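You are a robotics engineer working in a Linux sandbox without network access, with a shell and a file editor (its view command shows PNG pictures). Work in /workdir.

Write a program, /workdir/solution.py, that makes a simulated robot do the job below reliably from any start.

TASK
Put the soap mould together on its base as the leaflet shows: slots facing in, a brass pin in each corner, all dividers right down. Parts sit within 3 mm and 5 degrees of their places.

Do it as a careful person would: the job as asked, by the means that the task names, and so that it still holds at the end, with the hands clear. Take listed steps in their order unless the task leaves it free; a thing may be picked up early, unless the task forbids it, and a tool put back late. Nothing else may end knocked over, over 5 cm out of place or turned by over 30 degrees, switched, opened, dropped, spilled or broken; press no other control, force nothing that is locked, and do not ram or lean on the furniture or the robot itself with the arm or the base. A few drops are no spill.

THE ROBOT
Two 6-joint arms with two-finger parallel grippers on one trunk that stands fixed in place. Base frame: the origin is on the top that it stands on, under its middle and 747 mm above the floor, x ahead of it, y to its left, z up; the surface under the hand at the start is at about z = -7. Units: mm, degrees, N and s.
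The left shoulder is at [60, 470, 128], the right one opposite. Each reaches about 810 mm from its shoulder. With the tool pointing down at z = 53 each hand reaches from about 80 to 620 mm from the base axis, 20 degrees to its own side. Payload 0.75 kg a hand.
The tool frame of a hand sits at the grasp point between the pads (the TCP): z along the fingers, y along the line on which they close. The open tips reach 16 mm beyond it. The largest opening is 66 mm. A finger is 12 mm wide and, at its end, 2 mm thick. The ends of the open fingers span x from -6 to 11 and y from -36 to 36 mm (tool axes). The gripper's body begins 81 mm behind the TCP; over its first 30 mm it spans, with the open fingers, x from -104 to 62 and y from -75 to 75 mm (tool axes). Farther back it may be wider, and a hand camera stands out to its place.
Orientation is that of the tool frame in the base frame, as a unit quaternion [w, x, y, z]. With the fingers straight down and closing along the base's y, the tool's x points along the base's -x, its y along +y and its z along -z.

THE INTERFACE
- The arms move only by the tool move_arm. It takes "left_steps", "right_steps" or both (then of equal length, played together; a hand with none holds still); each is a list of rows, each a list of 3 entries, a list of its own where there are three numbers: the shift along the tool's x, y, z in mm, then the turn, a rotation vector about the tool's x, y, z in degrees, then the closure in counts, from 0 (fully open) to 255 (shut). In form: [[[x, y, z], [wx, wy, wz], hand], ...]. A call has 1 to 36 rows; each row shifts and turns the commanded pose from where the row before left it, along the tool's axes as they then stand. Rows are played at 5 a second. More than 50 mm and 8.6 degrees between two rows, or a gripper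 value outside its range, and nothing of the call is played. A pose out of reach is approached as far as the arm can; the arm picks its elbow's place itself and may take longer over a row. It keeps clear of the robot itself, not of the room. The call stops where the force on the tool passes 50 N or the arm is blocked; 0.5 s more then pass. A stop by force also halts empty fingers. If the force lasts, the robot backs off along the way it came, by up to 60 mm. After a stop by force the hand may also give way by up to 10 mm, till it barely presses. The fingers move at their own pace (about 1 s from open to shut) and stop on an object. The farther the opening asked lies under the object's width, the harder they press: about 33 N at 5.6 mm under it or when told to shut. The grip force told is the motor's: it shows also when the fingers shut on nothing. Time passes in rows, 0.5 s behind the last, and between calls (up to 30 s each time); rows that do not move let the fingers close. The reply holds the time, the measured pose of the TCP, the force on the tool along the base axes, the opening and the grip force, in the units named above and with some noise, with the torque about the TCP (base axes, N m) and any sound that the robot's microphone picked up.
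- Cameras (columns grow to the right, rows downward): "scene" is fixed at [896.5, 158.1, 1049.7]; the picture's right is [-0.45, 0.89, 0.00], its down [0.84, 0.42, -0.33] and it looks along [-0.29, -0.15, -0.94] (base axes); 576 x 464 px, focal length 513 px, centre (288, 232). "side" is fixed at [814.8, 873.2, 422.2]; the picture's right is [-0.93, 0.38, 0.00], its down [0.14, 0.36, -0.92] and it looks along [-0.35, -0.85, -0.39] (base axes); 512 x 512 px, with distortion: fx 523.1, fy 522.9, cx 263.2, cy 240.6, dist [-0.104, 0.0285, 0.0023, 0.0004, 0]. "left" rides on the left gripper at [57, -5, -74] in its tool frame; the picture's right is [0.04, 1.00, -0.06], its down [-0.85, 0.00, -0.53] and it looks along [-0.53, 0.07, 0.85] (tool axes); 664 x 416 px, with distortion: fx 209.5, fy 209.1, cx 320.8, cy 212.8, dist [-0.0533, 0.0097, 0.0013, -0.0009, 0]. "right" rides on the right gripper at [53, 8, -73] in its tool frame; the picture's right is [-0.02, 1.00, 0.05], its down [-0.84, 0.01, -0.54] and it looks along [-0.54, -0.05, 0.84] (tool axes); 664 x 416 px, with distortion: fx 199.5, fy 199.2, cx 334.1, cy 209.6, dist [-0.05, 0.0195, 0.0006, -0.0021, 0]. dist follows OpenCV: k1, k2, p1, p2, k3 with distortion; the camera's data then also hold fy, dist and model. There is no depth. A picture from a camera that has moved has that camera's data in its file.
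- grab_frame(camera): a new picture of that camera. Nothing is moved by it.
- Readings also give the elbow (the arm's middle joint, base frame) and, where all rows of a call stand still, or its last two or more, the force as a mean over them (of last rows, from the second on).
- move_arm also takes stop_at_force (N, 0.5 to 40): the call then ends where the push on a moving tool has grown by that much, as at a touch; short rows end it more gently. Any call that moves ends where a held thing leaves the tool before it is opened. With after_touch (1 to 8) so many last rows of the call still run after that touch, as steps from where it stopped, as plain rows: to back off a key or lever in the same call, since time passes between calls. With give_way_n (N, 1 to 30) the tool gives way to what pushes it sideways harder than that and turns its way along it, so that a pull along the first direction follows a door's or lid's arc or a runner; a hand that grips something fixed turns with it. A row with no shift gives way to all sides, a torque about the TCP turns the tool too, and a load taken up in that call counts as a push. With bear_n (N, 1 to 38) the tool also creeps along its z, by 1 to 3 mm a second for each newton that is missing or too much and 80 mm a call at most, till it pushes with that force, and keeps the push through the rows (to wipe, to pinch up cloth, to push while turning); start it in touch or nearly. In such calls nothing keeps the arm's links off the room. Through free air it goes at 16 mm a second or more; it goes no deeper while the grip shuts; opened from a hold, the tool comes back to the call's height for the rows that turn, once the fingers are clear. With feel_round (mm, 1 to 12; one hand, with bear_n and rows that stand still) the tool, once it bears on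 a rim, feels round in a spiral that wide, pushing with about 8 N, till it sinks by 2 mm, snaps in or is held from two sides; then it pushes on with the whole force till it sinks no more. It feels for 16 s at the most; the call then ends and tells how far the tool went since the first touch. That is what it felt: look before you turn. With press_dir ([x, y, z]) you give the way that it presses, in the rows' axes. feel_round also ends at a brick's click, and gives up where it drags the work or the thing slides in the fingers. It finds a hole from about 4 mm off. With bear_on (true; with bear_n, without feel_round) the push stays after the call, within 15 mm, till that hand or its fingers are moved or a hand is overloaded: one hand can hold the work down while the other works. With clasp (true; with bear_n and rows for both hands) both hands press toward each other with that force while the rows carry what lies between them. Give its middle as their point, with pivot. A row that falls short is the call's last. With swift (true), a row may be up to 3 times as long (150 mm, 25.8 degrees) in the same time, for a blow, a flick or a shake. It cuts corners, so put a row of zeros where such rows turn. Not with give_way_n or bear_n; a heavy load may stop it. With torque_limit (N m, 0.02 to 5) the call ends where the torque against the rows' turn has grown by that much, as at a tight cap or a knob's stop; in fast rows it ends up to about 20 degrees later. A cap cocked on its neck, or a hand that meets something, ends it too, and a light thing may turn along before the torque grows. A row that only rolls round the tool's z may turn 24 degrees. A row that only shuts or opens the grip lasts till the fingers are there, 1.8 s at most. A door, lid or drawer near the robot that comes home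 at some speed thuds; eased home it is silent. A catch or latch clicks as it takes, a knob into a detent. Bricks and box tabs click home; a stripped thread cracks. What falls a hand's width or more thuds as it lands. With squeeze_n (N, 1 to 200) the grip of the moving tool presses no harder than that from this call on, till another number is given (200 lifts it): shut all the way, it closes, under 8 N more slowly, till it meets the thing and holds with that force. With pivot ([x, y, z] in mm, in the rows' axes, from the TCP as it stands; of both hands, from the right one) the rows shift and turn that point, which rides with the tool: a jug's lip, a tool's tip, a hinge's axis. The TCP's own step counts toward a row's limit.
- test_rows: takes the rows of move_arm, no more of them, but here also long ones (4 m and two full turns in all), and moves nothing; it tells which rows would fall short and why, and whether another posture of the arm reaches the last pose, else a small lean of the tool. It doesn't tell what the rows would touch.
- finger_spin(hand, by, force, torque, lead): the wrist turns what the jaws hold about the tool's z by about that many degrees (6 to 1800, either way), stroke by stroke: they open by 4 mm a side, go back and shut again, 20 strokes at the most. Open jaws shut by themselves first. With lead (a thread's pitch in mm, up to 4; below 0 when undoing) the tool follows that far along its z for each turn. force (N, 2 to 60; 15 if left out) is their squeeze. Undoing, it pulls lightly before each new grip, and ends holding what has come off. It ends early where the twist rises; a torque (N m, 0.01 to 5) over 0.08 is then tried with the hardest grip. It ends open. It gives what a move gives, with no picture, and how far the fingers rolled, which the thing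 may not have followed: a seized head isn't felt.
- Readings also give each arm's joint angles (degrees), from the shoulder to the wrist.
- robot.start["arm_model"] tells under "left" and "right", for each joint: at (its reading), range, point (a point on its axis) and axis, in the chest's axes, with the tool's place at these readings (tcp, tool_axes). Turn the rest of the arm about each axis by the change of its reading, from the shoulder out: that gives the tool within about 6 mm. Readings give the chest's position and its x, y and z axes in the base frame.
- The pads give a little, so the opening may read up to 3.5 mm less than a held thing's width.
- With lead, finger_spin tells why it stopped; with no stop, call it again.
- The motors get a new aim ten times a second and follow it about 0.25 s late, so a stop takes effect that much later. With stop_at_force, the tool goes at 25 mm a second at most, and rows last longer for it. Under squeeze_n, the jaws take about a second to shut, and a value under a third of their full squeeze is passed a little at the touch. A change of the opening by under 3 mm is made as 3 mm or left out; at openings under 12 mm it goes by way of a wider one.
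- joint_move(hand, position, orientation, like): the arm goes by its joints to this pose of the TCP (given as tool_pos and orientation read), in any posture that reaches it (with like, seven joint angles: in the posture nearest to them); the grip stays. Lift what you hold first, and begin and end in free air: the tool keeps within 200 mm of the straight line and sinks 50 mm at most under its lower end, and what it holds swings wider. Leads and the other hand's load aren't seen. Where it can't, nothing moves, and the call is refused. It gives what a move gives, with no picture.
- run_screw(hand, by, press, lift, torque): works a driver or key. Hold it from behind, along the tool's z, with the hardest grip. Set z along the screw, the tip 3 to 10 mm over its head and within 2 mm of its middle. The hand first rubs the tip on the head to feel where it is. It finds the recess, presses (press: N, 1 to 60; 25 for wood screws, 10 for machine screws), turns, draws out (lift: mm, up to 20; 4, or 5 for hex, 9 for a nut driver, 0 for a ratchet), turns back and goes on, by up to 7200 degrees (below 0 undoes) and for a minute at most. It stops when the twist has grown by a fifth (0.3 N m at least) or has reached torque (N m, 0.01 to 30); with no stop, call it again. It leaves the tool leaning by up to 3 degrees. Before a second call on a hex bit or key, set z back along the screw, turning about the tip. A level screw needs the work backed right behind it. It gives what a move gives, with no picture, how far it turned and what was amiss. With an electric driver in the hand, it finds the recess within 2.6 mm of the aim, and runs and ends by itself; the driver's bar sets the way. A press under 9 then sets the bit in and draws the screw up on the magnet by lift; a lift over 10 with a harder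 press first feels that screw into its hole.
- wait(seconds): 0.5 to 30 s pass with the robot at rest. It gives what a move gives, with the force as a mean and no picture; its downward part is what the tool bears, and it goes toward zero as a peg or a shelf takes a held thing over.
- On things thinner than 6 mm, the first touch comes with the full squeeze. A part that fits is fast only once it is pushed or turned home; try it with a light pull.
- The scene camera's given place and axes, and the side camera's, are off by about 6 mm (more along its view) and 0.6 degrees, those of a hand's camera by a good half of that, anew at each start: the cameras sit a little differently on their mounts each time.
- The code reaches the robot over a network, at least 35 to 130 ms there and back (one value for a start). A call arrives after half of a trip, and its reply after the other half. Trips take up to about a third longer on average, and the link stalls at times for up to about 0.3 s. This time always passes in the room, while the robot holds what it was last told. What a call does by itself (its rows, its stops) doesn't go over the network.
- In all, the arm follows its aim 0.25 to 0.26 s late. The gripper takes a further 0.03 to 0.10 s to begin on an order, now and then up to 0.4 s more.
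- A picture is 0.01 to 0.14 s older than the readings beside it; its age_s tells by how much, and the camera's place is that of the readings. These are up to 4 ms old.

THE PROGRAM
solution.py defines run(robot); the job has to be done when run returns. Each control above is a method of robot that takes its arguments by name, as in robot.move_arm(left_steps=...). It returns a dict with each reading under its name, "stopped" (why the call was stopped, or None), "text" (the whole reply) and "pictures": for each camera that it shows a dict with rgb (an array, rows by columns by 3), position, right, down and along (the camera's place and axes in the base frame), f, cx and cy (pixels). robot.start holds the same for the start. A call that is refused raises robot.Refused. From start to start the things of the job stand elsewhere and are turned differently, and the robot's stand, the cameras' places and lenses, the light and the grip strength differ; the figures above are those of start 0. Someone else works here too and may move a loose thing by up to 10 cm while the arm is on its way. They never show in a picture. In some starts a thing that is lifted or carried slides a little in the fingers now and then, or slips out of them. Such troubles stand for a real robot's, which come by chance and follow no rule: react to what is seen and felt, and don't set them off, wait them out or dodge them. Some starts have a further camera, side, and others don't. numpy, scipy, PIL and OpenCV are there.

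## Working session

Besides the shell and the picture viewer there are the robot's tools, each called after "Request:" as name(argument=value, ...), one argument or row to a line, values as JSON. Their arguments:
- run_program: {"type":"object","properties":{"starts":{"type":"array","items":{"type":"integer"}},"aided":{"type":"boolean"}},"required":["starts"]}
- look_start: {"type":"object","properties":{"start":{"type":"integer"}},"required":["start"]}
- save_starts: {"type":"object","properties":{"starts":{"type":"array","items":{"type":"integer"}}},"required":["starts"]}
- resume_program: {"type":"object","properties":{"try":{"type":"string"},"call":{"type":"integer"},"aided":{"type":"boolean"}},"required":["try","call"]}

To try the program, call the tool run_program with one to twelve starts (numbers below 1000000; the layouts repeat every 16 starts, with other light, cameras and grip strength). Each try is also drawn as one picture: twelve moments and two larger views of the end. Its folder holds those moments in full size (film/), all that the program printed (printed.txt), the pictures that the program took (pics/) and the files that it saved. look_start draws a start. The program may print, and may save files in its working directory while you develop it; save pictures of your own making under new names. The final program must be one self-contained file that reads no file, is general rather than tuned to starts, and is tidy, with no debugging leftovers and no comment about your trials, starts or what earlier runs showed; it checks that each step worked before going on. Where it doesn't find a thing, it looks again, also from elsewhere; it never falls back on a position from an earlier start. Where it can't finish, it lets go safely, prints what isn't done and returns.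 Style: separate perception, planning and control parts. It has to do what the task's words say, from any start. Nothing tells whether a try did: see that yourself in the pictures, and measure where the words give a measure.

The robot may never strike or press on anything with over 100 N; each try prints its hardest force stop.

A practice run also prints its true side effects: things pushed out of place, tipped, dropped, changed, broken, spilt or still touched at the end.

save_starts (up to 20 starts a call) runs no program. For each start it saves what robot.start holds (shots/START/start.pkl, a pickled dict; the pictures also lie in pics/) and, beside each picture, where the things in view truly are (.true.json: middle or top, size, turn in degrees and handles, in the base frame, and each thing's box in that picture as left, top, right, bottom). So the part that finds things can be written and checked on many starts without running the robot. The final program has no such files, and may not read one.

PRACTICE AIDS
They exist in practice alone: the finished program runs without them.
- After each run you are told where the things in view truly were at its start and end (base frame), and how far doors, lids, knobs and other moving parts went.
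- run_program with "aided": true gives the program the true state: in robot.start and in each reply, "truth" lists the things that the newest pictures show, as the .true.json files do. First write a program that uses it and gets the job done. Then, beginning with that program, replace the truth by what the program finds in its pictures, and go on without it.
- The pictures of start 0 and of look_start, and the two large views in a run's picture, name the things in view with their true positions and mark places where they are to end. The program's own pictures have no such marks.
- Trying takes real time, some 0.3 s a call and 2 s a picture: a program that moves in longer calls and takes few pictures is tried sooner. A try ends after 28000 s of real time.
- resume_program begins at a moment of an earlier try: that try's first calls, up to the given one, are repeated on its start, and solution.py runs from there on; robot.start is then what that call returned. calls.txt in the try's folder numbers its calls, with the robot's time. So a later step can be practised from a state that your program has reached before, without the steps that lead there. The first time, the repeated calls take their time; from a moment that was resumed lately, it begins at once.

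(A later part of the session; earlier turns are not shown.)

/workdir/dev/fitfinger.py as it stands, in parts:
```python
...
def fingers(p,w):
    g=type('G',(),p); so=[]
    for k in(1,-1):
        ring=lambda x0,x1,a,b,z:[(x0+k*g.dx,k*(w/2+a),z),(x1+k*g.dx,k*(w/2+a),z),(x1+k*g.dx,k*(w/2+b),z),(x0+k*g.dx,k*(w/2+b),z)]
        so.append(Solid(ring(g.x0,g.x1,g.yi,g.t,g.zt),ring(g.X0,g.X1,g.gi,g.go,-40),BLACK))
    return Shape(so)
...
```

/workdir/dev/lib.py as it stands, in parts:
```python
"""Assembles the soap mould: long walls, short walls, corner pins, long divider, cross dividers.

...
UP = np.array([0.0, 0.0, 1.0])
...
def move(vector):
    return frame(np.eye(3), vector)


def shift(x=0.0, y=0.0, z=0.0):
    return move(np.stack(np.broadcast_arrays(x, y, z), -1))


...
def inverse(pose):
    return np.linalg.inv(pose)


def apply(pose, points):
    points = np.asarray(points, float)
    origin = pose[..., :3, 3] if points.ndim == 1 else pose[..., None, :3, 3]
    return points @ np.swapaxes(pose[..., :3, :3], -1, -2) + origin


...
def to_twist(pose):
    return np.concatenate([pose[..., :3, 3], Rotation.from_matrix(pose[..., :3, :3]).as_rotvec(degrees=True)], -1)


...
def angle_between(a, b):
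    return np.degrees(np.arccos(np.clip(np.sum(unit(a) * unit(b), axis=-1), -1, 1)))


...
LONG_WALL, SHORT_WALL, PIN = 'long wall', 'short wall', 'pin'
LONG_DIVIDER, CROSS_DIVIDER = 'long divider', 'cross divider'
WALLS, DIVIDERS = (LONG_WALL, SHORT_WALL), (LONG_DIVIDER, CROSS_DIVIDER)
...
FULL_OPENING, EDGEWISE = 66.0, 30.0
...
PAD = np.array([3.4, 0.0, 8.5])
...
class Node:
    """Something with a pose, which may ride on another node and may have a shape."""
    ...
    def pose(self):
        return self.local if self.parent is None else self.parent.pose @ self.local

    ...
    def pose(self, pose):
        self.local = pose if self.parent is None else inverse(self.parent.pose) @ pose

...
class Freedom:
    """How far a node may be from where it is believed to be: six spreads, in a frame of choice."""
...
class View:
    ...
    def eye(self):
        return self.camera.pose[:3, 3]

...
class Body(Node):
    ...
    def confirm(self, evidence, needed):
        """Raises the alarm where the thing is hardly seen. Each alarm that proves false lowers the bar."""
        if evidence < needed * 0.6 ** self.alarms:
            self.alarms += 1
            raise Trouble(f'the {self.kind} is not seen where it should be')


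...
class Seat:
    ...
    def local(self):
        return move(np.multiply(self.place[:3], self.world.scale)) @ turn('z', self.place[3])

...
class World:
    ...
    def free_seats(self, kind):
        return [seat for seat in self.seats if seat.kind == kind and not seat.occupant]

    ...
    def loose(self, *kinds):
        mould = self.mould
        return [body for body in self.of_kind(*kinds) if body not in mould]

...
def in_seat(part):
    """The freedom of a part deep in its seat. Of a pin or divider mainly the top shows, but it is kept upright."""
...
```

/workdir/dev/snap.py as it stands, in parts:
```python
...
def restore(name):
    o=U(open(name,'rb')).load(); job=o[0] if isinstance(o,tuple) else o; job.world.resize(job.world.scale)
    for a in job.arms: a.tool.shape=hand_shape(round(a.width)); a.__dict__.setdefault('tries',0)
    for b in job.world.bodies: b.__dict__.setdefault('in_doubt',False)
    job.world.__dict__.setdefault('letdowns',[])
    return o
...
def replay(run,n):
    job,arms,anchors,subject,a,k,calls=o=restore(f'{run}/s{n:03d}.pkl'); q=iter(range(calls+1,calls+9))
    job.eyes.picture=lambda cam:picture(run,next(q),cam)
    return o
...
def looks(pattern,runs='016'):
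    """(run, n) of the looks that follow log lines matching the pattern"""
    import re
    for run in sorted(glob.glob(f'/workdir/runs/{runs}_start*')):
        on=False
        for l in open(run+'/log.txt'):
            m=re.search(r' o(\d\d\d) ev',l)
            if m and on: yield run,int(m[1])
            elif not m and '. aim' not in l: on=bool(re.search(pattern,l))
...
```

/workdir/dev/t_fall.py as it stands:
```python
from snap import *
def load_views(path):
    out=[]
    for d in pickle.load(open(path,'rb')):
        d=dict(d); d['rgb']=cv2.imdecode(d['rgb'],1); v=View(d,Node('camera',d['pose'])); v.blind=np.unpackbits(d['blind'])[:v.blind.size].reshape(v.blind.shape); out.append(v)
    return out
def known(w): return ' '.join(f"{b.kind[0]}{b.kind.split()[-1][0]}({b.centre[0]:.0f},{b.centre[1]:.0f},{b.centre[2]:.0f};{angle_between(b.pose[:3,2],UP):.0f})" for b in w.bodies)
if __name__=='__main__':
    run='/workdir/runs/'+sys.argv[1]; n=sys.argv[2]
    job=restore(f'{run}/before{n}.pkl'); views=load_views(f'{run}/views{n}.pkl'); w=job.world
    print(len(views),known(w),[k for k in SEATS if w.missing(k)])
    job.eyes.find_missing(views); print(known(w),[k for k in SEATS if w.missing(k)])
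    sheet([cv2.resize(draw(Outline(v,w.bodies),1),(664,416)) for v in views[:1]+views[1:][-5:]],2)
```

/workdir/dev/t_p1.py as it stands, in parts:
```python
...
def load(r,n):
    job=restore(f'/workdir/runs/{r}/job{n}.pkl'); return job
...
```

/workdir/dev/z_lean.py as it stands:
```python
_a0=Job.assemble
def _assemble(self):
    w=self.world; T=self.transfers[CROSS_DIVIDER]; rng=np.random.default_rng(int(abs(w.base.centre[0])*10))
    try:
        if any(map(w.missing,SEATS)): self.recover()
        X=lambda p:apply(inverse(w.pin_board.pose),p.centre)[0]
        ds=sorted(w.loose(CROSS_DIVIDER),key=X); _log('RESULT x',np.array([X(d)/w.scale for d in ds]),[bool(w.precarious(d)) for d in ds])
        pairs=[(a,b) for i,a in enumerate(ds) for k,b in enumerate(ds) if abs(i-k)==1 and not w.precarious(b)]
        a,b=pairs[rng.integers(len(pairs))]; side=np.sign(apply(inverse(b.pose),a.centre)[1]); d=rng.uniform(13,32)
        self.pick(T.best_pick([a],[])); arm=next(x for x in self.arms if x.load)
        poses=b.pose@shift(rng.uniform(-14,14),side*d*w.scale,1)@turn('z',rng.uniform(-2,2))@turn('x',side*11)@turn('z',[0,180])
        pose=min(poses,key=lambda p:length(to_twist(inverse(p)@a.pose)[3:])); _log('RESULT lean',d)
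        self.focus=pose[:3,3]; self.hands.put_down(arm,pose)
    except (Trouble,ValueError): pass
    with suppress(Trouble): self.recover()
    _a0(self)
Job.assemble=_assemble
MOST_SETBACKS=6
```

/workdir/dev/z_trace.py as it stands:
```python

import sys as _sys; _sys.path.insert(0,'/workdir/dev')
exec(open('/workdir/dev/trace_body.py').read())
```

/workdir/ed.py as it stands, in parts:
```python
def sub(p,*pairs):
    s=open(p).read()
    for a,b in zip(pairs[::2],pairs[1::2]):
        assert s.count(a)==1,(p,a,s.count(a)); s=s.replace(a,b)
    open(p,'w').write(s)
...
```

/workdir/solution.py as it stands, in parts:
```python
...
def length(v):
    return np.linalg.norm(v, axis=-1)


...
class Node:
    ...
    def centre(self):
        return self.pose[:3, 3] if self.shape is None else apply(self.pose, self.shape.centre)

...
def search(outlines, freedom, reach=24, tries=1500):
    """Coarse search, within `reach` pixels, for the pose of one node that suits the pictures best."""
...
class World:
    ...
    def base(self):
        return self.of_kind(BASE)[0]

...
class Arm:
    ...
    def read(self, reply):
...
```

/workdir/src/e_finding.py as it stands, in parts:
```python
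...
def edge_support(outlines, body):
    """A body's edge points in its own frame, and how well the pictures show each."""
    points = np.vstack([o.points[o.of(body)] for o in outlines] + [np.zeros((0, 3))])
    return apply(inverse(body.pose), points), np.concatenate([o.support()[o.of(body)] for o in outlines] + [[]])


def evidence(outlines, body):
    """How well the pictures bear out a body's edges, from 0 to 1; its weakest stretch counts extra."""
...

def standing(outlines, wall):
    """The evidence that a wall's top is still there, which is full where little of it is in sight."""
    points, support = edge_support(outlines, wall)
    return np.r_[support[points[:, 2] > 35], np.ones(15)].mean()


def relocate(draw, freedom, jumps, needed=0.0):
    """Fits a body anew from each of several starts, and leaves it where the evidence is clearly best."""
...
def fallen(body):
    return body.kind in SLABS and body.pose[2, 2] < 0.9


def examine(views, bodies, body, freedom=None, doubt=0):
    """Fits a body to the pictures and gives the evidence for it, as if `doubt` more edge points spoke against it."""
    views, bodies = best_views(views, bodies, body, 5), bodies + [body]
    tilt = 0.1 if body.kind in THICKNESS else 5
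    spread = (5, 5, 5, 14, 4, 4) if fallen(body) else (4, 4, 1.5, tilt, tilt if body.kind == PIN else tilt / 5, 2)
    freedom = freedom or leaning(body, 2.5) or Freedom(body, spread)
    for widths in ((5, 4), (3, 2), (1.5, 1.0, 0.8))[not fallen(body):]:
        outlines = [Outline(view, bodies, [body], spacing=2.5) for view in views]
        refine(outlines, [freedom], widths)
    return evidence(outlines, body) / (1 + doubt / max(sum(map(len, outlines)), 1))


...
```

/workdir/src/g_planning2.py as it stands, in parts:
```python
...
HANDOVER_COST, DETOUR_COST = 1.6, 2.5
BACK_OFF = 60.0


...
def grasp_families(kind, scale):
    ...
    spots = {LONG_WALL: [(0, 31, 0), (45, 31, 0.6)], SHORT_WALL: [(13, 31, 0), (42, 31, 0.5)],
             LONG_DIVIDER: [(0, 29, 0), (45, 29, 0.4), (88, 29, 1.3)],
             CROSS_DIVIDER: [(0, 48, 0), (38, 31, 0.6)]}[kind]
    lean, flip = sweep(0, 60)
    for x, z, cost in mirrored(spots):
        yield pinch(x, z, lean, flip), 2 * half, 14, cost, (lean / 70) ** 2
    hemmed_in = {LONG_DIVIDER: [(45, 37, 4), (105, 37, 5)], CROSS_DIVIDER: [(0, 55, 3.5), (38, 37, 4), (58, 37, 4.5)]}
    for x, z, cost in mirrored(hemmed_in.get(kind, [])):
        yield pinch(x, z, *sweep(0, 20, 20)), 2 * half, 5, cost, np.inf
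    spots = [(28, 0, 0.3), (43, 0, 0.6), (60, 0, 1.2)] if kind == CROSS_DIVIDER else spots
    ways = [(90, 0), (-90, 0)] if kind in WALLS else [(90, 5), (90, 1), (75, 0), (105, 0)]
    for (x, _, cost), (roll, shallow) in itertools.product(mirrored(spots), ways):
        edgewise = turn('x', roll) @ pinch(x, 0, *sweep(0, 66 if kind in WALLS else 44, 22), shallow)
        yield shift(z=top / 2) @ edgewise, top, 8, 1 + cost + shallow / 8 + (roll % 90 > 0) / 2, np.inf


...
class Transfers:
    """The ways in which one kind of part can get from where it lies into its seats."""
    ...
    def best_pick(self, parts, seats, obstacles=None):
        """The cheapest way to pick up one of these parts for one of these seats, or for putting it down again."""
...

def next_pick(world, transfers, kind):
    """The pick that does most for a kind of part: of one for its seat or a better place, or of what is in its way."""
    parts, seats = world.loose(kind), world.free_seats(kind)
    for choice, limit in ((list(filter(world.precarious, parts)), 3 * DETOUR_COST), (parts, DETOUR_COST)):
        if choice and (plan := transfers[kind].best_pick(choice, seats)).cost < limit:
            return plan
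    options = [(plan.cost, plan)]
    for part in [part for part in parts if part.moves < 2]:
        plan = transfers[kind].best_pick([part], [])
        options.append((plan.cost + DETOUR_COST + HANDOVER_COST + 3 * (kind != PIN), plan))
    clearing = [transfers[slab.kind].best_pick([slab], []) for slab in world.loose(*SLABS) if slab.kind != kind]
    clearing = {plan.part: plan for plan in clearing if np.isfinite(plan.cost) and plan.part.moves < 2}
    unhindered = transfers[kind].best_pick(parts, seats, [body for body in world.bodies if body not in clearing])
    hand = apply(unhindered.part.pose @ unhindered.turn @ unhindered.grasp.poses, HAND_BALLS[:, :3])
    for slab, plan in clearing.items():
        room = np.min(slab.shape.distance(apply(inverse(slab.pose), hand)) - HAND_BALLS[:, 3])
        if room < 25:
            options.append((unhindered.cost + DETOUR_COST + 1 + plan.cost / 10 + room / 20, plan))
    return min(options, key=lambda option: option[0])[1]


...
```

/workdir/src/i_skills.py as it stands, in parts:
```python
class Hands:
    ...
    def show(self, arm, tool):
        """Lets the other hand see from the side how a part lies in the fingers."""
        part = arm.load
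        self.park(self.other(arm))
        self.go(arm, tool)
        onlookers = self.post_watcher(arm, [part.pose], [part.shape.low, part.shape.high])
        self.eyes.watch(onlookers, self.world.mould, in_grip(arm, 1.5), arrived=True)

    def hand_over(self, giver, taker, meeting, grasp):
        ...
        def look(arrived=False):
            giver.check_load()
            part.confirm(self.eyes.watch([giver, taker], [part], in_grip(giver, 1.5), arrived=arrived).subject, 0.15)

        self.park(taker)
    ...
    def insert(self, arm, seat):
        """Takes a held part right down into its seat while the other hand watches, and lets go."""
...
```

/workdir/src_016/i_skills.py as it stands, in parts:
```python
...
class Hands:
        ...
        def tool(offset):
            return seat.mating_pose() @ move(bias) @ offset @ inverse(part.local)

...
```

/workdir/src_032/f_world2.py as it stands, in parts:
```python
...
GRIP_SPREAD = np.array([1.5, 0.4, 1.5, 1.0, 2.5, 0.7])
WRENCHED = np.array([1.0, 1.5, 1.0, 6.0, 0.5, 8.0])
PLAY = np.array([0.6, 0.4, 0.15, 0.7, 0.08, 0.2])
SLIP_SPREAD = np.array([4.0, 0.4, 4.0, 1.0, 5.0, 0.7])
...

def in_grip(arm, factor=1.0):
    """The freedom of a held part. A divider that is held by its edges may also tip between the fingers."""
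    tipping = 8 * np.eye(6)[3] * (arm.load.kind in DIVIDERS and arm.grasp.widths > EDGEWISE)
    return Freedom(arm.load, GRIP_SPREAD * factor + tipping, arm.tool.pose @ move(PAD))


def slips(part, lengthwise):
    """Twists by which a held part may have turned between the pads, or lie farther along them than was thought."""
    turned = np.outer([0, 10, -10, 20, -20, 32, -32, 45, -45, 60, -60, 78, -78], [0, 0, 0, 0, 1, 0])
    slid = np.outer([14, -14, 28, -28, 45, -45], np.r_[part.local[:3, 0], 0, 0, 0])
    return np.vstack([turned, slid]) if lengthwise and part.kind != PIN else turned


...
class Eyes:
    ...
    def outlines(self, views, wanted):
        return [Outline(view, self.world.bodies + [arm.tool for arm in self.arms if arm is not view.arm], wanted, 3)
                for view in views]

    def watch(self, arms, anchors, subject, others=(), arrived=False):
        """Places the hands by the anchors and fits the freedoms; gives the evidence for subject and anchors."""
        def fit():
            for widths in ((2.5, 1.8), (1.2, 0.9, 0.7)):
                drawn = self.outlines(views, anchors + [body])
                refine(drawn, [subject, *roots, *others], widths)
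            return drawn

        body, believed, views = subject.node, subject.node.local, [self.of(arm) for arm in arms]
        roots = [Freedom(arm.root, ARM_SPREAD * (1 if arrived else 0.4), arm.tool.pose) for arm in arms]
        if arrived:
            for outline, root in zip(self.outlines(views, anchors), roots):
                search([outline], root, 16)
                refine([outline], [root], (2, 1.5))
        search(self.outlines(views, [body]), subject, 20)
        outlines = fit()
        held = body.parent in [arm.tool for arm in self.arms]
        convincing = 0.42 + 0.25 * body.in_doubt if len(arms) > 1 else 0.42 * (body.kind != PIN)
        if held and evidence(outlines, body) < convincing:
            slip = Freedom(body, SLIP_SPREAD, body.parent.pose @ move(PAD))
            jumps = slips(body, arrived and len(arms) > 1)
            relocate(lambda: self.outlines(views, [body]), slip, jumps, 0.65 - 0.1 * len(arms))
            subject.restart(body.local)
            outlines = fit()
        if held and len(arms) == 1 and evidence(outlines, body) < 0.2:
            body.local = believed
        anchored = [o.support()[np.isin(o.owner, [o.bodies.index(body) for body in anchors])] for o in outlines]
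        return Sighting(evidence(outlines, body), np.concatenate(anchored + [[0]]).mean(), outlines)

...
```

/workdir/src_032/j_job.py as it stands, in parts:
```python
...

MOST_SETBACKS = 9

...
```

View /workdir/v/a.png

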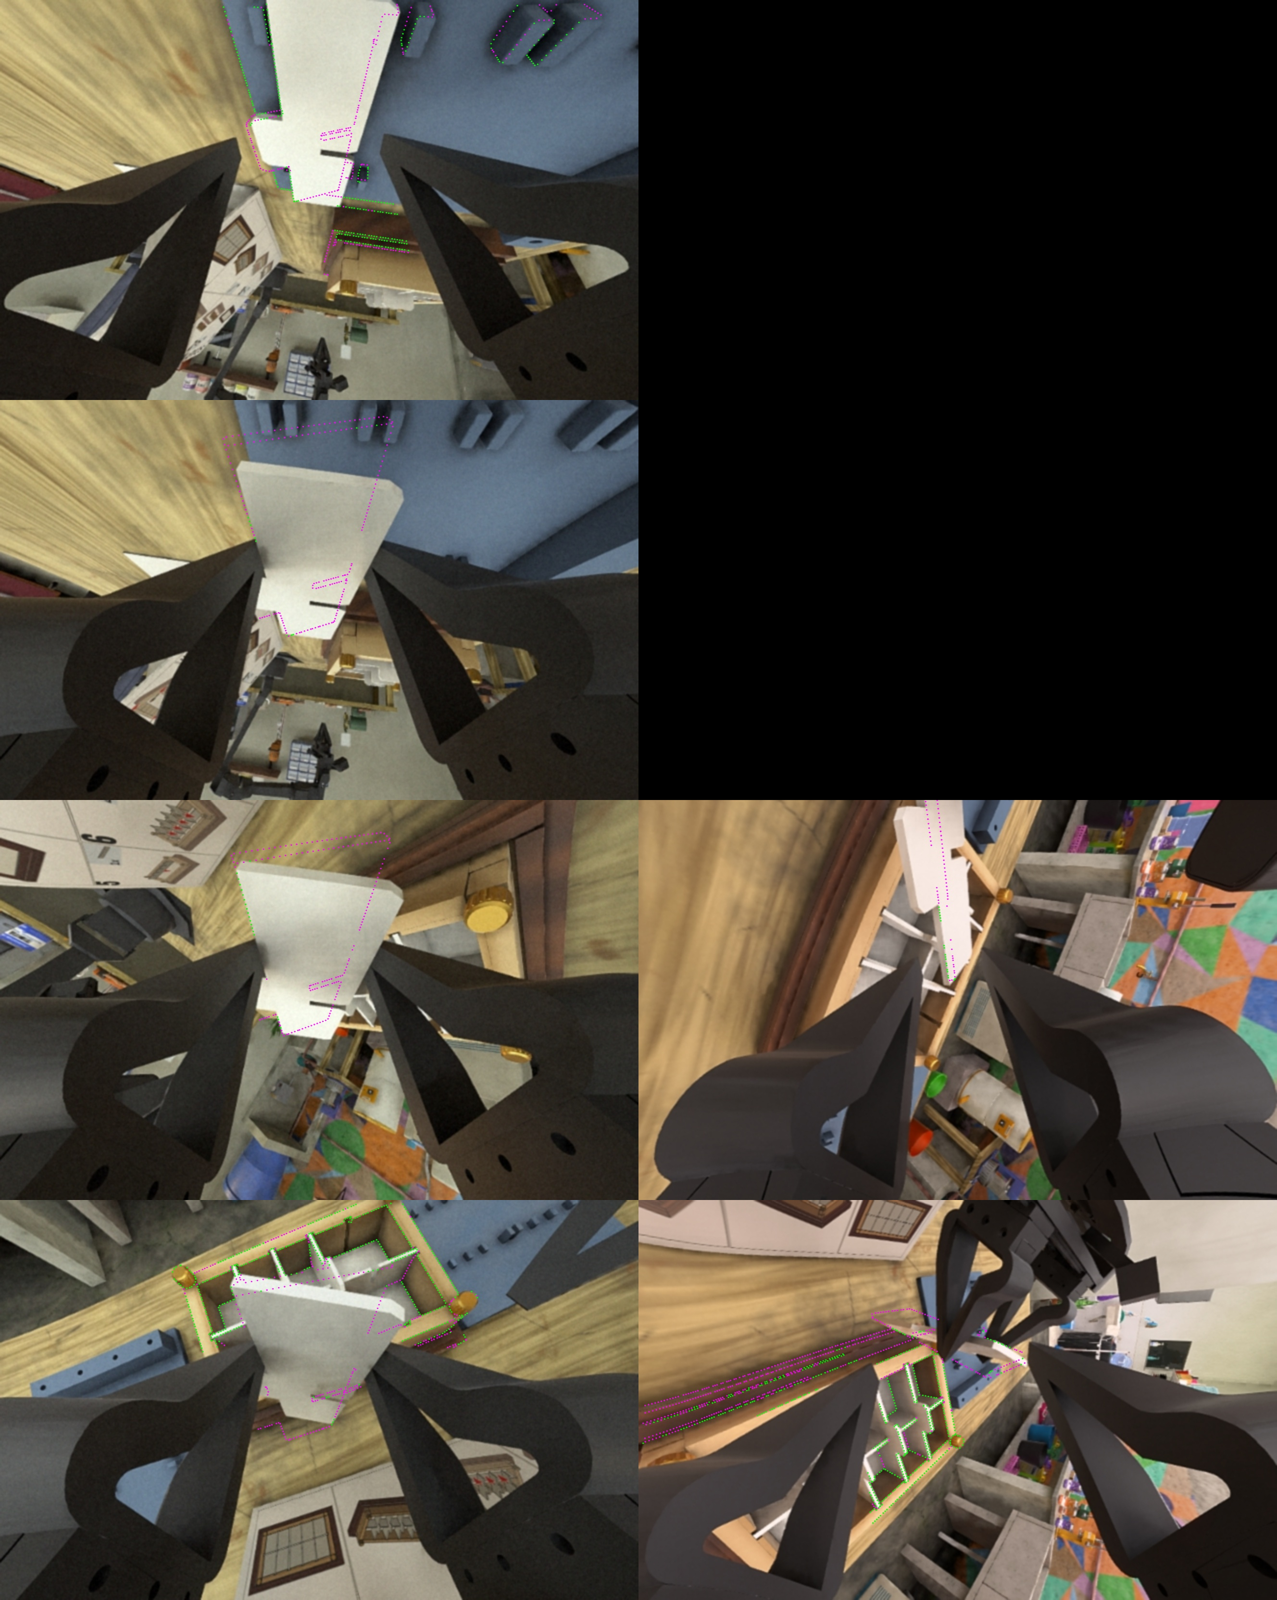

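```bash
cd /workdir; export OMP_NUM_THREADS=1 OPENBLAS_NUM_THREADS=1; cp -r src src_034; cat > /tmp/e.py <<'E'
import sys; sys.path.insert(0,'/workdir')
from ed import sub
sub('src/f_world2.py',
'''def in_grip(arm, factor=1.0):
    """The freedom of a held part. A divider that is held by its edges may also tip between the fingers."""
    tipping = 8 * np.eye(6)[3] * (arm.load.kind in DIVIDERS and arm.grasp.widths > EDGEWISE)
    return Freedom(arm.load, GRIP_SPREAD * factor + tipping, arm.tool.pose @ move(PAD))


def slips(part, lengthwise):
    """Twists by which a held part may have turned between the pads, or lie farther along them than was thought."""
    turned = np.outer([0, 10, -10, 20, -20, 32, -32, 45, -45, 60, -60, 78, -78], [0, 0, 0, 0, 1, 0])
    slid = np.outer([14, -14, 28, -28, 45, -45], np.r_[part.local[:3, 0], 0, 0, 0])
    return np.vstack([turned, slid]) if lengthwise and part.kind != PIN else turned
''',
'''def tipping(arm):
    """The unit twist along which a held part can tip between the fingers: only a divider held by its edges can."""
    return np.r_[0, 0, 0, arm.load.local[:3, 0]] * (arm.load.kind in DIVIDERS and arm.grasp.widths > EDGEWISE)


def in_grip(arm, spread=GRIP_SPREAD):
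    return Freedom(arm.load, spread + 8 * np.abs(tipping(arm)), arm.tool.pose @ move(PAD))


def slips(arm, lengthwise):
    """Twists by which a held part may have turned between the pads, or lie farther along them than was thought."""
    turned = np.outer([10, 20, 32, 45, 60, 78], [0, 0, 0, 0, 1, 0])
    slid = np.outer([14, 28, 45], np.r_[arm.load.local[:3, 0], 0, 0, 0]) * (lengthwise and arm.load.kind != PIN)
    twists = np.vstack([np.zeros(6), turned, slid, np.outer([15, 30], tipping(arm))])
    return np.unique(np.vstack([twists, -twists]), axis=0)
''',
'''        held = body.parent in [arm.tool for arm in self.arms]
''','''        holder = next((arm for arm in self.arms if body.parent is arm.tool), None)
''',
'''        if held and evidence(outlines, body) < convincing:
            slip = Freedom(body, SLIP_SPREAD, body.parent.pose @ move(PAD))
            jumps = slips(body, arrived and len(arms) > 1)
            relocate(lambda: self.outlines(views, [body]), slip, jumps, 0.65 - 0.1 * len(arms))
''','''        if holder and evidence(outlines, body) < convincing:
            jumps = slips(holder, arrived and len(arms) > 1)
            relocate(lambda: self.outlines(views, [body]), in_grip(holder, SLIP_SPREAD), jumps, 0.65 - 0.1 * len(arms))
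''',
'''        if held and len(arms) == 1''','''        if holder and len(arms) == 1''',
'''WRENCHED = np.array([1.0, 1.5, 1.0, 6.0, 0.5, 8.0])''','''WRENCHED = np.array([1.5, 0.6, 1.5, 6.0, 1.25, 5.6])''')
sub('src/i_skills.py','self.world.mould, in_grip(arm, 1.5), arrived=True)','self.world.mould, in_grip(arm, 1.5 * GRIP_SPREAD), arrived=True)',
'''            part.confirm(self.eyes.watch([giver, taker], [part], in_grip(giver, 1.5), arrived=arrived).subject, 0.15)
''','''            seen = self.eyes.watch([giver, taker], [part], in_grip(giver, 1.5 * GRIP_SPREAD), arrived=arrived)
            part.confirm(seen.subject, 0.15)
''')
sub('src/e_finding.py',
'''def standing(outlines, wall):''','''def two_sided(outlines, slab):
    """Full where both long edges of a flat part show, and zero where only one does, which may be anything's."""
    points, support = edge_support(outlines, slab)
    return min(support[points[:, 2] < 10].sum(), support[points[:, 2] > 30].sum(), 12) / 12


def standing(outlines, wall):''',
'''    return evidence(outlines, body) / (1 + doubt / max(sum(map(len, outlines)), 1))
''','''    merit = evidence(outlines, body) * (two_sided(outlines, body) if fallen(body) else 1)
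    return merit / (1 + doubt / max(sum(map(len, outlines)), 1))
''')
sub('src/g_planning2.py',
'''    clearing = [transfers[slab.kind]''','''    for part in parts if kind in DIVIDERS else []:
        plan = transfers[kind].best_pick([part], seats, yielding(world, part))
        options.append((plan.cost + 3 * DETOUR_COST, plan))
    clearing = [transfers[slab.kind]''',
'''def next_pick(world''','''def yielding(world, part):
    """The obstacles round a part if the fingertips may wedge its loose fellows aside."""
    fellows = world.loose(part.kind)
    return [Node(body.kind, shift(z=-10 * (body in fellows)) @ body.pose, body.shape)
            for body in world.bodies if body is not part]


def next_pick(world''')
E
python /tmp/e.py; grep -n "in_grip(" src/*.py; python build.py dev/z_trace.py; cd dev; cat > t_np.py <<'E'
from snap import *
for a in sys.argv[1:]:
    r,n=a.split(':'); job=restore(f'/workdir/runs/{r}/job{n}.pkl'); w=job.world
    T={k:Transfers(k,w,job.arms) for k in (CROSS_DIVIDER,)}
    p=next_pick(w,T,CROSS_DIVIDER); print(a,round(p.cost,1),p.arm.side,p.part.centre,round(angle_between(p.part.pose[:3,2],UP)),apply(p.grasp.poses,PAD),p.grasp.poses[:3,2],p.grasp.widths,p.grasp.slacks)
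E
ls ../runs/034_start117/job6*; python t_np.py 034_start99:679 034_start99:708 034_start99:782 034_start99:832 034_start117:648 034_start117:659
cat > t_rw.py <<'E'
from snap import *
run='/workdir/runs/'+sys.argv[1]
for n in map(int,sys.argv[2:]):
    job,arms,anchors,subject,a,k,calls=replay(run,n); l0=subject.node.local
    h=next(x for x in job.arms if x.load is subject.node); subject=in_grip(h,GRIP_SPREAD*(1.5 if len(arms)>1 else 1))
    r=job.eyes.watch(arms,anchors,subject,*a,**k); print(n,round(r[0],2),to_twist(inverse(l0)@subject.node.local))
E
python t_rw.py 034_start114 146 147 148 150 151 154 155; python t_rw.py 034_start99 131 132 133
```

```text
src/f_world2.py:26:def in_grip(arm, spread=GRIP_SPREAD):
src/f_world2.py:108:            relocate(lambda: self.outlines(views, [body]), in_grip(holder, SLIP_SPREAD), jumps, 0.65 - 0.1 * len(arms))
src/h_control2.py:61:        self.watch(in_seat(self.part) if self.level < self.height / 3 else in_grip(self.arm, 1.3), arrived)
src/i_skills.py:72:        self.eyes.watch([arm], [part], in_grip(arm))
src/i_skills.py:81:        self.eyes.watch(onlookers, self.world.mould, in_grip(arm, 1.5 * GRIP_SPREAD), arrived=True)
src/i_skills.py:88:            seen = self.eyes.watch([giver, taker], [part], in_grip(giver, 1.5 * GRIP_SPREAD), arrived=arrived)
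src/i_skills.py:138:            self.watch_mould(post(90), seat, in_grip(arm, WRENCHED), True)
src/i_skills.py:176:        self.eyes.watch([arm], self.world.stands, in_grip(arm), arrived=True)
../runs/034_start117/job627.pkl
../runs/034_start117/job637.pkl
../runs/034_start117/job639.pkl
../runs/034_start117/job648.pkl
../runs/034_start117/job650.pkl
../runs/034_start117/job659.pkl
../runs/034_start117/job661.pkl
../runs/034_start117/job67.pkl
../runs/034_start117/job675.pkl
../runs/034_start117/job677.pkl
../runs/034_start117/job686.pkl
../runs/034_start117/job688.pkl
../runs/034_start117/job697.pkl
034_start99:679 8.4 left [428.8 323.7  31.1] 7 [ 0.0  0.0 51.8] [-0.3  0.0 -0.9] 3.7661488225473687 5
034_start99:708 2.7 left [395.8 330.0  29.8] 7 [-35.8   0.0  29.2] [-0.0  0.0 -1.0] 3.7661488225473687 14
034_start99:782 2.5 left [395.9 330.0  30.1] 7 [-35.8   0.0  29.2] [ 0.0  0.0 -1.0] 3.7661488225473687 14
034_start99:832 2.6 left [396.0 330.1  30.4] 7 [35.8  0.0 29.2] [ 0.0  0.0 -1.0] 3.7661488225473687 14
034_start117:648 7.3 left [494.5 330.9  38.4] 7 [37.0  0.0 30.2] [ 0.0  0.0 -1.0] 3.89911008686145 14
034_start117:659 3.0 left [494.7 330.6  39.2] 7 [37.0  0.0 30.2] [-0.2  0.0 -1.0] 3.89911008686145 14
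146 0.04 [ 0.0  0.0  0.0 -0.0  0.0 -0.0]
147 0.84 [ -7.4 -15.9   4.8 -25.7   2.1  -1.7]
148 0.85 [ -3.0 -18.5   4.3 -29.6  -0.1  -0.1]
150 0.11 [-3.3 -3.3  3.5  1.3  3.1 -0.7]
151 0.68 [ -2.6  -5.6   2.4 -29.7  -0.6  -6.5]
154 0.56 [ -2.0   6.8   0.3 -23.6   0.8 -30.0]
155 0.09 [  5.8  -5.0  -5.3  -0.4 -10.9   2.4]
131 0.6 [ 0.6  0.3 -0.4  0.2  0.8 -0.5]
132 0.31 [ 0.2  0.2 -0.0 -0.2  0.2 -0.2]
133 0.25 [ 0.3  0.4 -0.1  1.0 -0.2 -0.2]
```

```bash
cd /workdir; export OMP_NUM_THREADS=1 OPENBLAS_NUM_THREADS=1; cat > /tmp/e.py <<'E'
import sys; sys.path.insert(0,'/workdir')
from ed import sub
sub('src/h_control2.py','''        self.watch(in_seat(self.part) if self.level < self.height / 3 else in_grip(self.arm, 1.3), arrived)
''','''        deep = self.level < self.height / 3
        self.watch(in_seat(self.part) if deep else in_grip(self.arm, 1.3 * GRIP_SPREAD), arrived)
''')
sub('src/g_planning2.py',
'''    for part in parts if kind in DIVIDERS else []:
        plan = transfers[kind].best_pick([part], seats, yielding(world, part))
        options.append((plan.cost + 3 * DETOUR_COST, plan))
''','''    for part in parts if kind == CROSS_DIVIDER else []:
        plan = wedging_pick(world, transfers[kind], part)
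        options.append((plan.cost + 3 * DETOUR_COST, plan))
''',
'''def yielding(world, part):
    """The obstacles round a part if the fingertips may wedge its loose fellows aside."""
    fellows = world.loose(part.kind)
    return [Node(body.kind, shift(z=-10 * (body in fellows)) @ body.pose, body.shape)
            for body in world.bodies if body is not part]
''','''def wedging_pick(world, transfer, part):
    """The pick of a part with barely opened fingers, whose tips ease any loose fellow of it aside."""
    fellows = world.loose(part.kind)
    obstacles = [Node(body.kind, shift(z=-10 * (body in fellows)) @ body.pose, body.shape)
                 for body in world.bodies if body is not part]
    plan = transfer.best_pick([part], world.free_seats(part.kind), obstacles)
    return plan._replace(grasp=replace(plan.grasp, slacks=NARROW))
''',
'''BACK_OFF = 60.0
''','''BACK_OFF, NARROW = 60.0, 5.0
''',
'''2 * half, 5, cost, np.inf''','''2 * half, NARROW, cost, np.inf''')
sub('src/j_job.py','MOST_SETBACKS = 9','MOST_SETBACKS = 14')
E
python /tmp/e.py; python build.py dev/z_trace.py; cat dev/t_reg.py dev/cmp_reg.py; ls dev/*reg* dev/lib*; cat src/h_control2.py
```

```text
# python t_reg.py old|new K N : find_missing on all saved views (share K of N) -> v/reg_<tag>K.pkl
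import sys,importlib.util
tag,K,N=sys.argv[1],int(sys.argv[2]),int(sys.argv[3])
if tag=='old':
    sp=importlib.util.spec_from_file_location('lib','/workdir/dev/old/lib.py'); m=importlib.util.module_from_spec(sp); sys.modules['lib']=m; sp.loader.exec_module(m)
from t_fall import *
import time
out={}
fs=sorted(glob.glob('/workdir/runs/02[89]_*/views*.pkl')+glob.glob('/workdir/runs/03*/views*.pkl'))
for f in fs[K::N]:
    job=restore(f.replace('views','before')); w=job.world; old=list(w.bodies)
    if not any(map(w.missing,SLABS)): continue
    views=load_views(f); t=time.process_time()
    for thorough, kinds in itertools.product((False, True), (WALLS, DIVIDERS)): find(kinds, views, w, thorough)
    out[f.split('runs/')[1]]=([(b.kind,b.centre.round().tolist(),round(angle_between(b.pose[:3,2],UP)),round(float(examine(views,[x for x in w.bodies if x is not b],b,doubt=45)),2)) for b in w.bodies if b not in old],sum(map(w.missing,SLABS)),round(time.process_time()-t))
    pickle.dump(out,open(f'/workdir/v/reg_{tag}{K}.pkl','wb'))
import pickle,glob,numpy as np
L=lambda t:{k:v for f in glob.glob(f'/workdir/v/reg_{t}?.pkl') for k,v in pickle.load(open(f,'rb')).items()}
o,n=L('old'),L('new'); print(len(o),len(n),'time',sum(o[k][2] for k in n if k in o),sum(n[k][2] for k in n if k in o))
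for k in sorted(n):
    if k not in o: continue
    un=lambda a,b:[x for x in a if not any(x[0]==y[0] and np.linalg.norm(np.subtract(x[1],y[1]))<4 for y in b)]
    a,b=un(o[k][0],n[k][0]),un(n[k][0],o[k][0])
    if a or b: print(k,'\n  old',a,o[k][1],'\n  new',b,n[k][1])
dev/cmp_reg.py
dev/lib.py
dev/t_reg.py

# Half the length of what has to fit between two guides, and how far the part is slid to and fro to get it in.
CLOSE_FIT = {SHORT_WALL: (65.6, 2.1, 1.3), LONG_DIVIDER: (116.2, 0.5, 0.5), CROSS_DIVIDER: (69.4, 0.8, 0.8)}
# Heights over the seat, and how far outward a wall keeps there to pass the liner and the other walls.
OUTWARD = {LONG_WALL: ((1, 3), (0.5, 1.6)), SHORT_WALL: ((1, 3, 10, 17), (0.5, 1.6, 1.6, 4))}
# The offsets at which a seat is tried, one after the other, and the sides to which a push sways.
FEELING = np.array([(0, 0), (0, 0), (0, 1.4), (0, -1.4), (0, 0), (1.4, 0), (-1.4, 0), (1.6, 1.6),
                    (0, 0), (-1.6, -1.6), (-1.6, 1.6), (1.6, -1.6)])
ROCKING = np.array([(0, 0), (0, -1), (1, 0), (0, 1), (-1, 0), (0, -1), (0, 1), (0, 0)])


def rocking_push(force, axes):
    """Forces that bear down while they sway to all sides, and end in a light push."""
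    forces = np.c_[ROCKING * (1.5 + force / 5), [-force] * (len(ROCKING) - 1) + [-3]]
    return np.repeat(forces, 2, 0) @ axes[:3, :3].T


class Insertion:
    """Takes one held part into its seat: lined up by sight, and lowered by feel."""

    def __init__(self, arm, seat, watch):
        self.arm, self.seat, self.watch = arm, seat, watch
        self.part, self.height = arm.load, ENTRY[seat.kind] * seat.world.scale
        self.bias, self.lead = np.zeros(2), np.zeros(2)
        self.held = self.square = self.part.local
        self.arrival = self.tool(shift(0, -8 * (seat.kind == SHORT_WALL), self.height + 14))

    @property
    def level(self):
        return self.seat.relative(self.part)[2, 3]

    def goal(self, offset):
        """The part's pose at an offset from its seat. Near the mouth it goes by the guides."""
        middle = self.seat.mating_pose() if offset[2, 3] > self.height - 15 else self.seat.pose
        outward = np.interp(offset[2, 3], *OUTWARD[self.seat.kind]) if self.seat.kind in WALLS else 0
        return middle @ shift(y=-outward) @ offset

    def tool(self, offset):
        return self.goal(offset) @ inverse(self.part.local)

    def stray(self, offset):
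        """Where the two ends of the part's foot are, seen from where they should be."""
        feet = self.seat.ends * (1, 0, 0)
        return apply(inverse(self.goal(offset)) @ self.part.pose, feet) - feet

    def is_at(self, offset, tolerance):
        return length(self.stray(offset) * (1, 1, 0.35)).max() < tolerance

    def steady(self):
        """Takes back half of a pin's seeming lean toward a pad. It shows badly, so that errors in it would add up."""
        pad = inverse(self.square) @ move(PAD)
        change = to_twist(move(-PAD) @ self.part.local @ pad)
        self.part.local = move(PAD) @ from_twist(change * (1, 0.5, 1, 0.5, 1, 0.5)) @ inverse(pad)

    def look(self, arrived=False):
        self.arm.check_load()
        if arrived:
            self.square = self.part.local
        elif self.seat.kind == PIN:
            self.steady()
        deep = self.level < self.height / 3
        self.watch(in_seat(self.part) if deep else in_grip(self.arm, 1.3 * GRIP_SPREAD), arrived)

    def line_up(self, offset):
        self.bias = np.zeros(2)
        for _ in range(4):
            if angle_between(self.held[:3, 2], self.part.local[:3, 2]) > 12:
                raise Trouble(f'the {self.part.kind} has turned in the fingers')
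            for _ in range(4):
                if not self.is_at(offset, 0.8):
                    self.arm.slide(self.tool(offset), 6)
            self.look()
            if self.is_at(offset, 1.2):
                return
        if not self.is_at(offset, 4):
            raise Trouble(f'the {self.part.kind} cannot be lined up')

    def step(self, offset, pace=2.5):
        """A short move that may end in touch, aimed off by how the last ones strayed."""
        self.arm.slide(self.tool(shift(*self.bias) @ offset), pace, False)
        self.bias = 0.7 * self.bias - 0.55 * self.stray(offset).mean(0)[:2].clip(-2, 2)

    def lower(self, aside, bottom, patience):
        """Goes down in short steps; tells whether the part kept up to within so many mm."""
        for level in np.linspace(self.level, bottom, max(0, int((self.level - bottom) / 6)) + 2)[1:]:
            self.step(shift(*aside, level), 4)
            if self.level > level + patience:
                return False
        return True

    def enter(self, aside, end):
        """One try at getting the part into its seat, a close fit with one end first; tells whether it is in."""
        x, y = aside + self.lead
        if self.seat.kind in CLOSE_FIT:
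            half, back, forth = CLOSE_FIT[self.seat.kind]
            tilt = turn('y', end * np.degrees(3.2 / half))
            back, x = x / 2 - back * end, x / 2 + forth * end
            self.line_up(shift(back, y, self.height + 7) @ tilt)
            self.step(shift(back, y, self.height) @ tilt)
            for _ in range(2):
                if not self.is_at(shift(x, y, self.height) @ tilt, 1.0):
                    self.step(shift(x, y, self.height) @ tilt)
        else:
            self.line_up(shift(x, y, self.height + 4))
        self.step(shift(x, y, self.height - 4))
        self.lead = (self.lead - 0.6 * self.stray(shift(*aside, self.level)).mean(0)[:2]).clip(-2, 2)
        depth = max(self.height - 13, -2)
        if not self.lower(aside / 2, depth, 5) and depth > 0:
            return False
        self.look()
        beside, above, _ = self.seat.misfit(self.part)
        return beside < 7 and above < max(depth + 6.5, 12)

    def astray(self):
        """How far the worse end of a divider is to one side of its slot, and which end that is."""
        ends = self.stray(shift(z=self.level))[:, 1] * (self.seat.kind in DIVIDERS)
        return max(zip(ends, (-1, 1)), key=lambda end: abs(end[0]))

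    def ease(self, count):
        """Draws a caught part up a little. A divider is also swept across, for an end beside its slot to find it."""
        offset = shift(z=self.level + 7 + count)
        if self.seat.kind in DIVIDERS:
            aside, end = self.astray()
            sweep = (2 + count) * (-np.sign(aside) if count % 2 or abs(aside) > 2 else (-1) ** (count // 2))
            offset = offset @ shift(y=sweep) @ turn('z', 25 * sweep * end / SLABS[self.seat.kind][0])
        self.arm.slide(self.tool(offset), 3, False)
        self.bias = np.zeros(2)
        self.step(shift(z=self.level))
        self.look()

    def work_down(self):
        """Lowers an entered part, easing it wherever it catches; tells whether it got near the bottom.

        A divider that catches may be wedging the walls apart, so at first it is rather entered anew.
        """
        near, asides = 9 if self.seat.kind in WALLS else 6, FEELING[:7]
        if self.seat.kind in DIVIDERS:
            asides = np.zeros((1 if self.seat.tries < 3 else 7, 2))
        for count, aside in enumerate(asides):
            if count:
                self.ease(count)
            if self.level > max(self.height - 3, near):
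                return False
            if self.lower(aside, -3, 4.5 + count) or (self.level < near and abs(self.astray()[0]) < 2 + count / 4):
                return True
        return False

    def scrape(self):
        """Slides a wall that stands on the rim or on the liner across into its groove."""
        for force in (3, 4, 5):
            above, inward = self.seat.misfit(self.part).above, self.seat.relative(self.part)[1, 3]
            if above > 2.2:
                push = self.seat.pose[:3, :3] @ (0, force if above - inward > ENTRY[LONG_WALL] else -force, -2)
                self.arm.press(np.outer([0.5, 0.8, 1, 1, 1, 0.4], push))
                self.look()

    def press_home(self):
        """Presses harder and harder; tells whether the part went down."""
        for force in (4, 9, 16):
            self.arm.press(rocking_push(force, self.seat.pose))
            self.look()
            if self.seat.misfit(self.part).above < 1 + force / 16:
                return True
            if self.seat.kind in WALLS:
                self.scrape()
        return self.seat.misfit(self.part).above < (2.5 if self.seat.kind in WALLS else 7)

    def run(self):
        self.look(True)
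        for end in (1, -1, 1, -1):
            aside = FEELING[self.seat.tries % len(FEELING)]
            self.seat.tries += 1
            self.arm.tries += 1
            if self.enter(aside, end) and self.work_down() and self.press_home():
                return
            self.arm.rise(max(self.height + 8 - self.level, 3))
            self.look()
        raise Trouble(f'the {self.part.kind} does not go in')
```

```bash
cd /workdir; export OMP_NUM_THREADS=1 OPENBLAS_NUM_THREADS=1; cat build.py | head -20; cat src_034/*.py > dev/old/lib.py; cd dev; python - <<'E'
import pickle,glob
n={k:v for f in glob.glob('/workdir/v/reg_new?.pkl') for k,v in pickle.load(open(f,'rb')).items()}
ks=[k for k,v in n.items() if v[1] or any(b[2]>20 for b in v[0])]
ks+= [f.split('runs/')[1] for f in glob.glob('/workdir/runs/034*/views*.pkl')]+[f.split('runs/')[1] for f in glob.glob('/workdir/runs/024*/views*.pkl')]
print(len(n),len(ks)); open('reg_list.txt','w').write('\n'.join(sorted(ks)))
E
sed -i "s#^fs=sorted.*#fs=['/workdir/runs/'+l for l in open('/workdir/dev/reg_list.txt').read().split()]#" t_reg.py; rm ../v/reg_*.pkl; (python t_reg.py old 0 1 > /tmp/ro.txt 2>&1 & python t_reg.py new 0 1 > /tmp/rn.txt 2>&1; wait); python cmp_reg.py; tail -3 /tmp/ro.txt /tmp/rn.txt
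```

```text
import glob,sys
# build.py [extra files]: concatenates src/*.py (+ dev add-ons) into solution.py; lib.py always holds the plain program
plain='\n'.join(open(f).read() for f in sorted(glob.glob('/workdir/src/*.py')))
open('/workdir/dev/lib.py','w').write(plain)
open('/workdir/solution.py','w').write('\n'.join([plain]+[open(f).read() for f in sys.argv[1:]]))
85 108
Still running in the background as job /tmp/bash_jobs.1000/4345d432e6c0 (pid 2208).
```

```bash
cat /tmp/bash_jobs.1000/4345d432e6c0/stdout | tail -n +7 | sed 's/cross divider/cd/g; s/\.0\b//g'; cat /tmp/ro.txt /tmp/rn.txt | tail
```

```text
88 88 time 2116 2111
034_start109/views124.pkl 
  old [('cd', [233, -48, 12], 66, 0.4)] 0 
  new [] 1
034_start109/views755.pkl 
  old [('cd', [232, -48, 11], 79, 0.54)] 0 
  new [('cd', [484, 218, 24], 62, 0.48)] 0
034_start109/views99.pkl 
  old [('cd', [533, -40, 36], 84, 0.66)] 1 
  new [] 2
034_start114/views922.pkl 
  old [('cd', [270, 39, 15], 72, 0.51)] 0 
  new [] 1
034_start114/views934.pkl 
  old [('cd', [225, -83, -2], 100, 0.58)] 0 
  new [] 1
```

```bash
cd /workdir; for s in 99 117 114; do grep -m1 "known:" runs/034_start$s/log.txt | grep -o "bb([^)]*)"; done; python - <<'E'
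import re
B=[[int(x) for x in re.search(r'bb\((-?\d+),(-?\d+)',open(f'/workdir/runs/034_start{s}/log.txt').read()).groups()] for s in (99,117,114)]
t=open('/workdir/dev/z_lean.py').read().replace("def _assemble(self):\n",f"def _assemble(self):\n    if length(self.world.base.centre[:2]-np.array({B})).min()>4: return _a0(self)\n").replace('MOST_SETBACKS=6','MOST_SETBACKS=8')
open('/workdir/dev/z_lean2.py','w').write(t)
E
python build.py dev/z_trace.py dev/z_lean2.py; python -c "import ast;ast.parse(open('solution.py').read())"
```

```text
bb(501,32,10;0)
bb(489,47,18;0)
bb(489,-87,20;0)
```

Request:
run_program(
  starts=[99,117,114,72,92,94,95,96,102],
)

```text
start 99: the simulator could not run this start; take another

start 117: the simulator could not run this start; take another

start 114: the simulator could not run this start; take another

start 72: the simulator could not run this start; take another

start 92: the simulator could not run this start; take another

start 94: the simulator could not run this start; take another

start 95: the simulator could not run this start; take another

start 96: the simulator could not run this start; take another

start 102: the simulator could not run this start; take another
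```

```bash
cd /workdir; df -h /workdir /tmp | cat; free -m; du -sh runs shots v; ls runs | tail -12; ps aux --sort=-rss | head -8 | cut -c1-160
```

```text
Filesystem      Size  Used Avail Use% Mounted on
/dev/vda        252G   19G   63G  23% /
/dev/vda        252G   19G   63G  23% /
               total        used        free      shared  buff/cache   available
Mem:            3984         391        3542          13         334        3593
Swap:              0           0           0
17G	runs
256M	shots
172M	v
032_start87
032_start89
032_start93
032_start98
034_start100
034_start103
034_start105
034_start109
034_start114
034_start117
034_start90
034_start99
USER       PID %CPU %MEM    VSZ   RSS TTY      STAT START   TIME COMMAND
root         1  0.4  0.3  69420 16268 ?        S<Ll Jan04   8:03 /process_api --firecracker-init --addr 0.0.0.0:2024 --max-ws-buffer-size 32768 --block-local-co
agent     2910  0.0  0.1   7112  4228 ?        R    20:23   0:00 ps aux --sort=-rss
agent      448  0.0  0.1   6472  4116 ?        Ss   Jan04   0:01 bash /dev/fd/3
agent     2900  0.0  0.0   6472  3724 ?        S    20:23   0:00 bash /dev/fd/3
agent     2912  0.0  0.0   7696  3364 ?        S    20:23   0:00 cut -c1-160
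agent     2901  0.0  0.0   6212  3236 ?        S    20:23   0:00 bash /dev/fd/3
```

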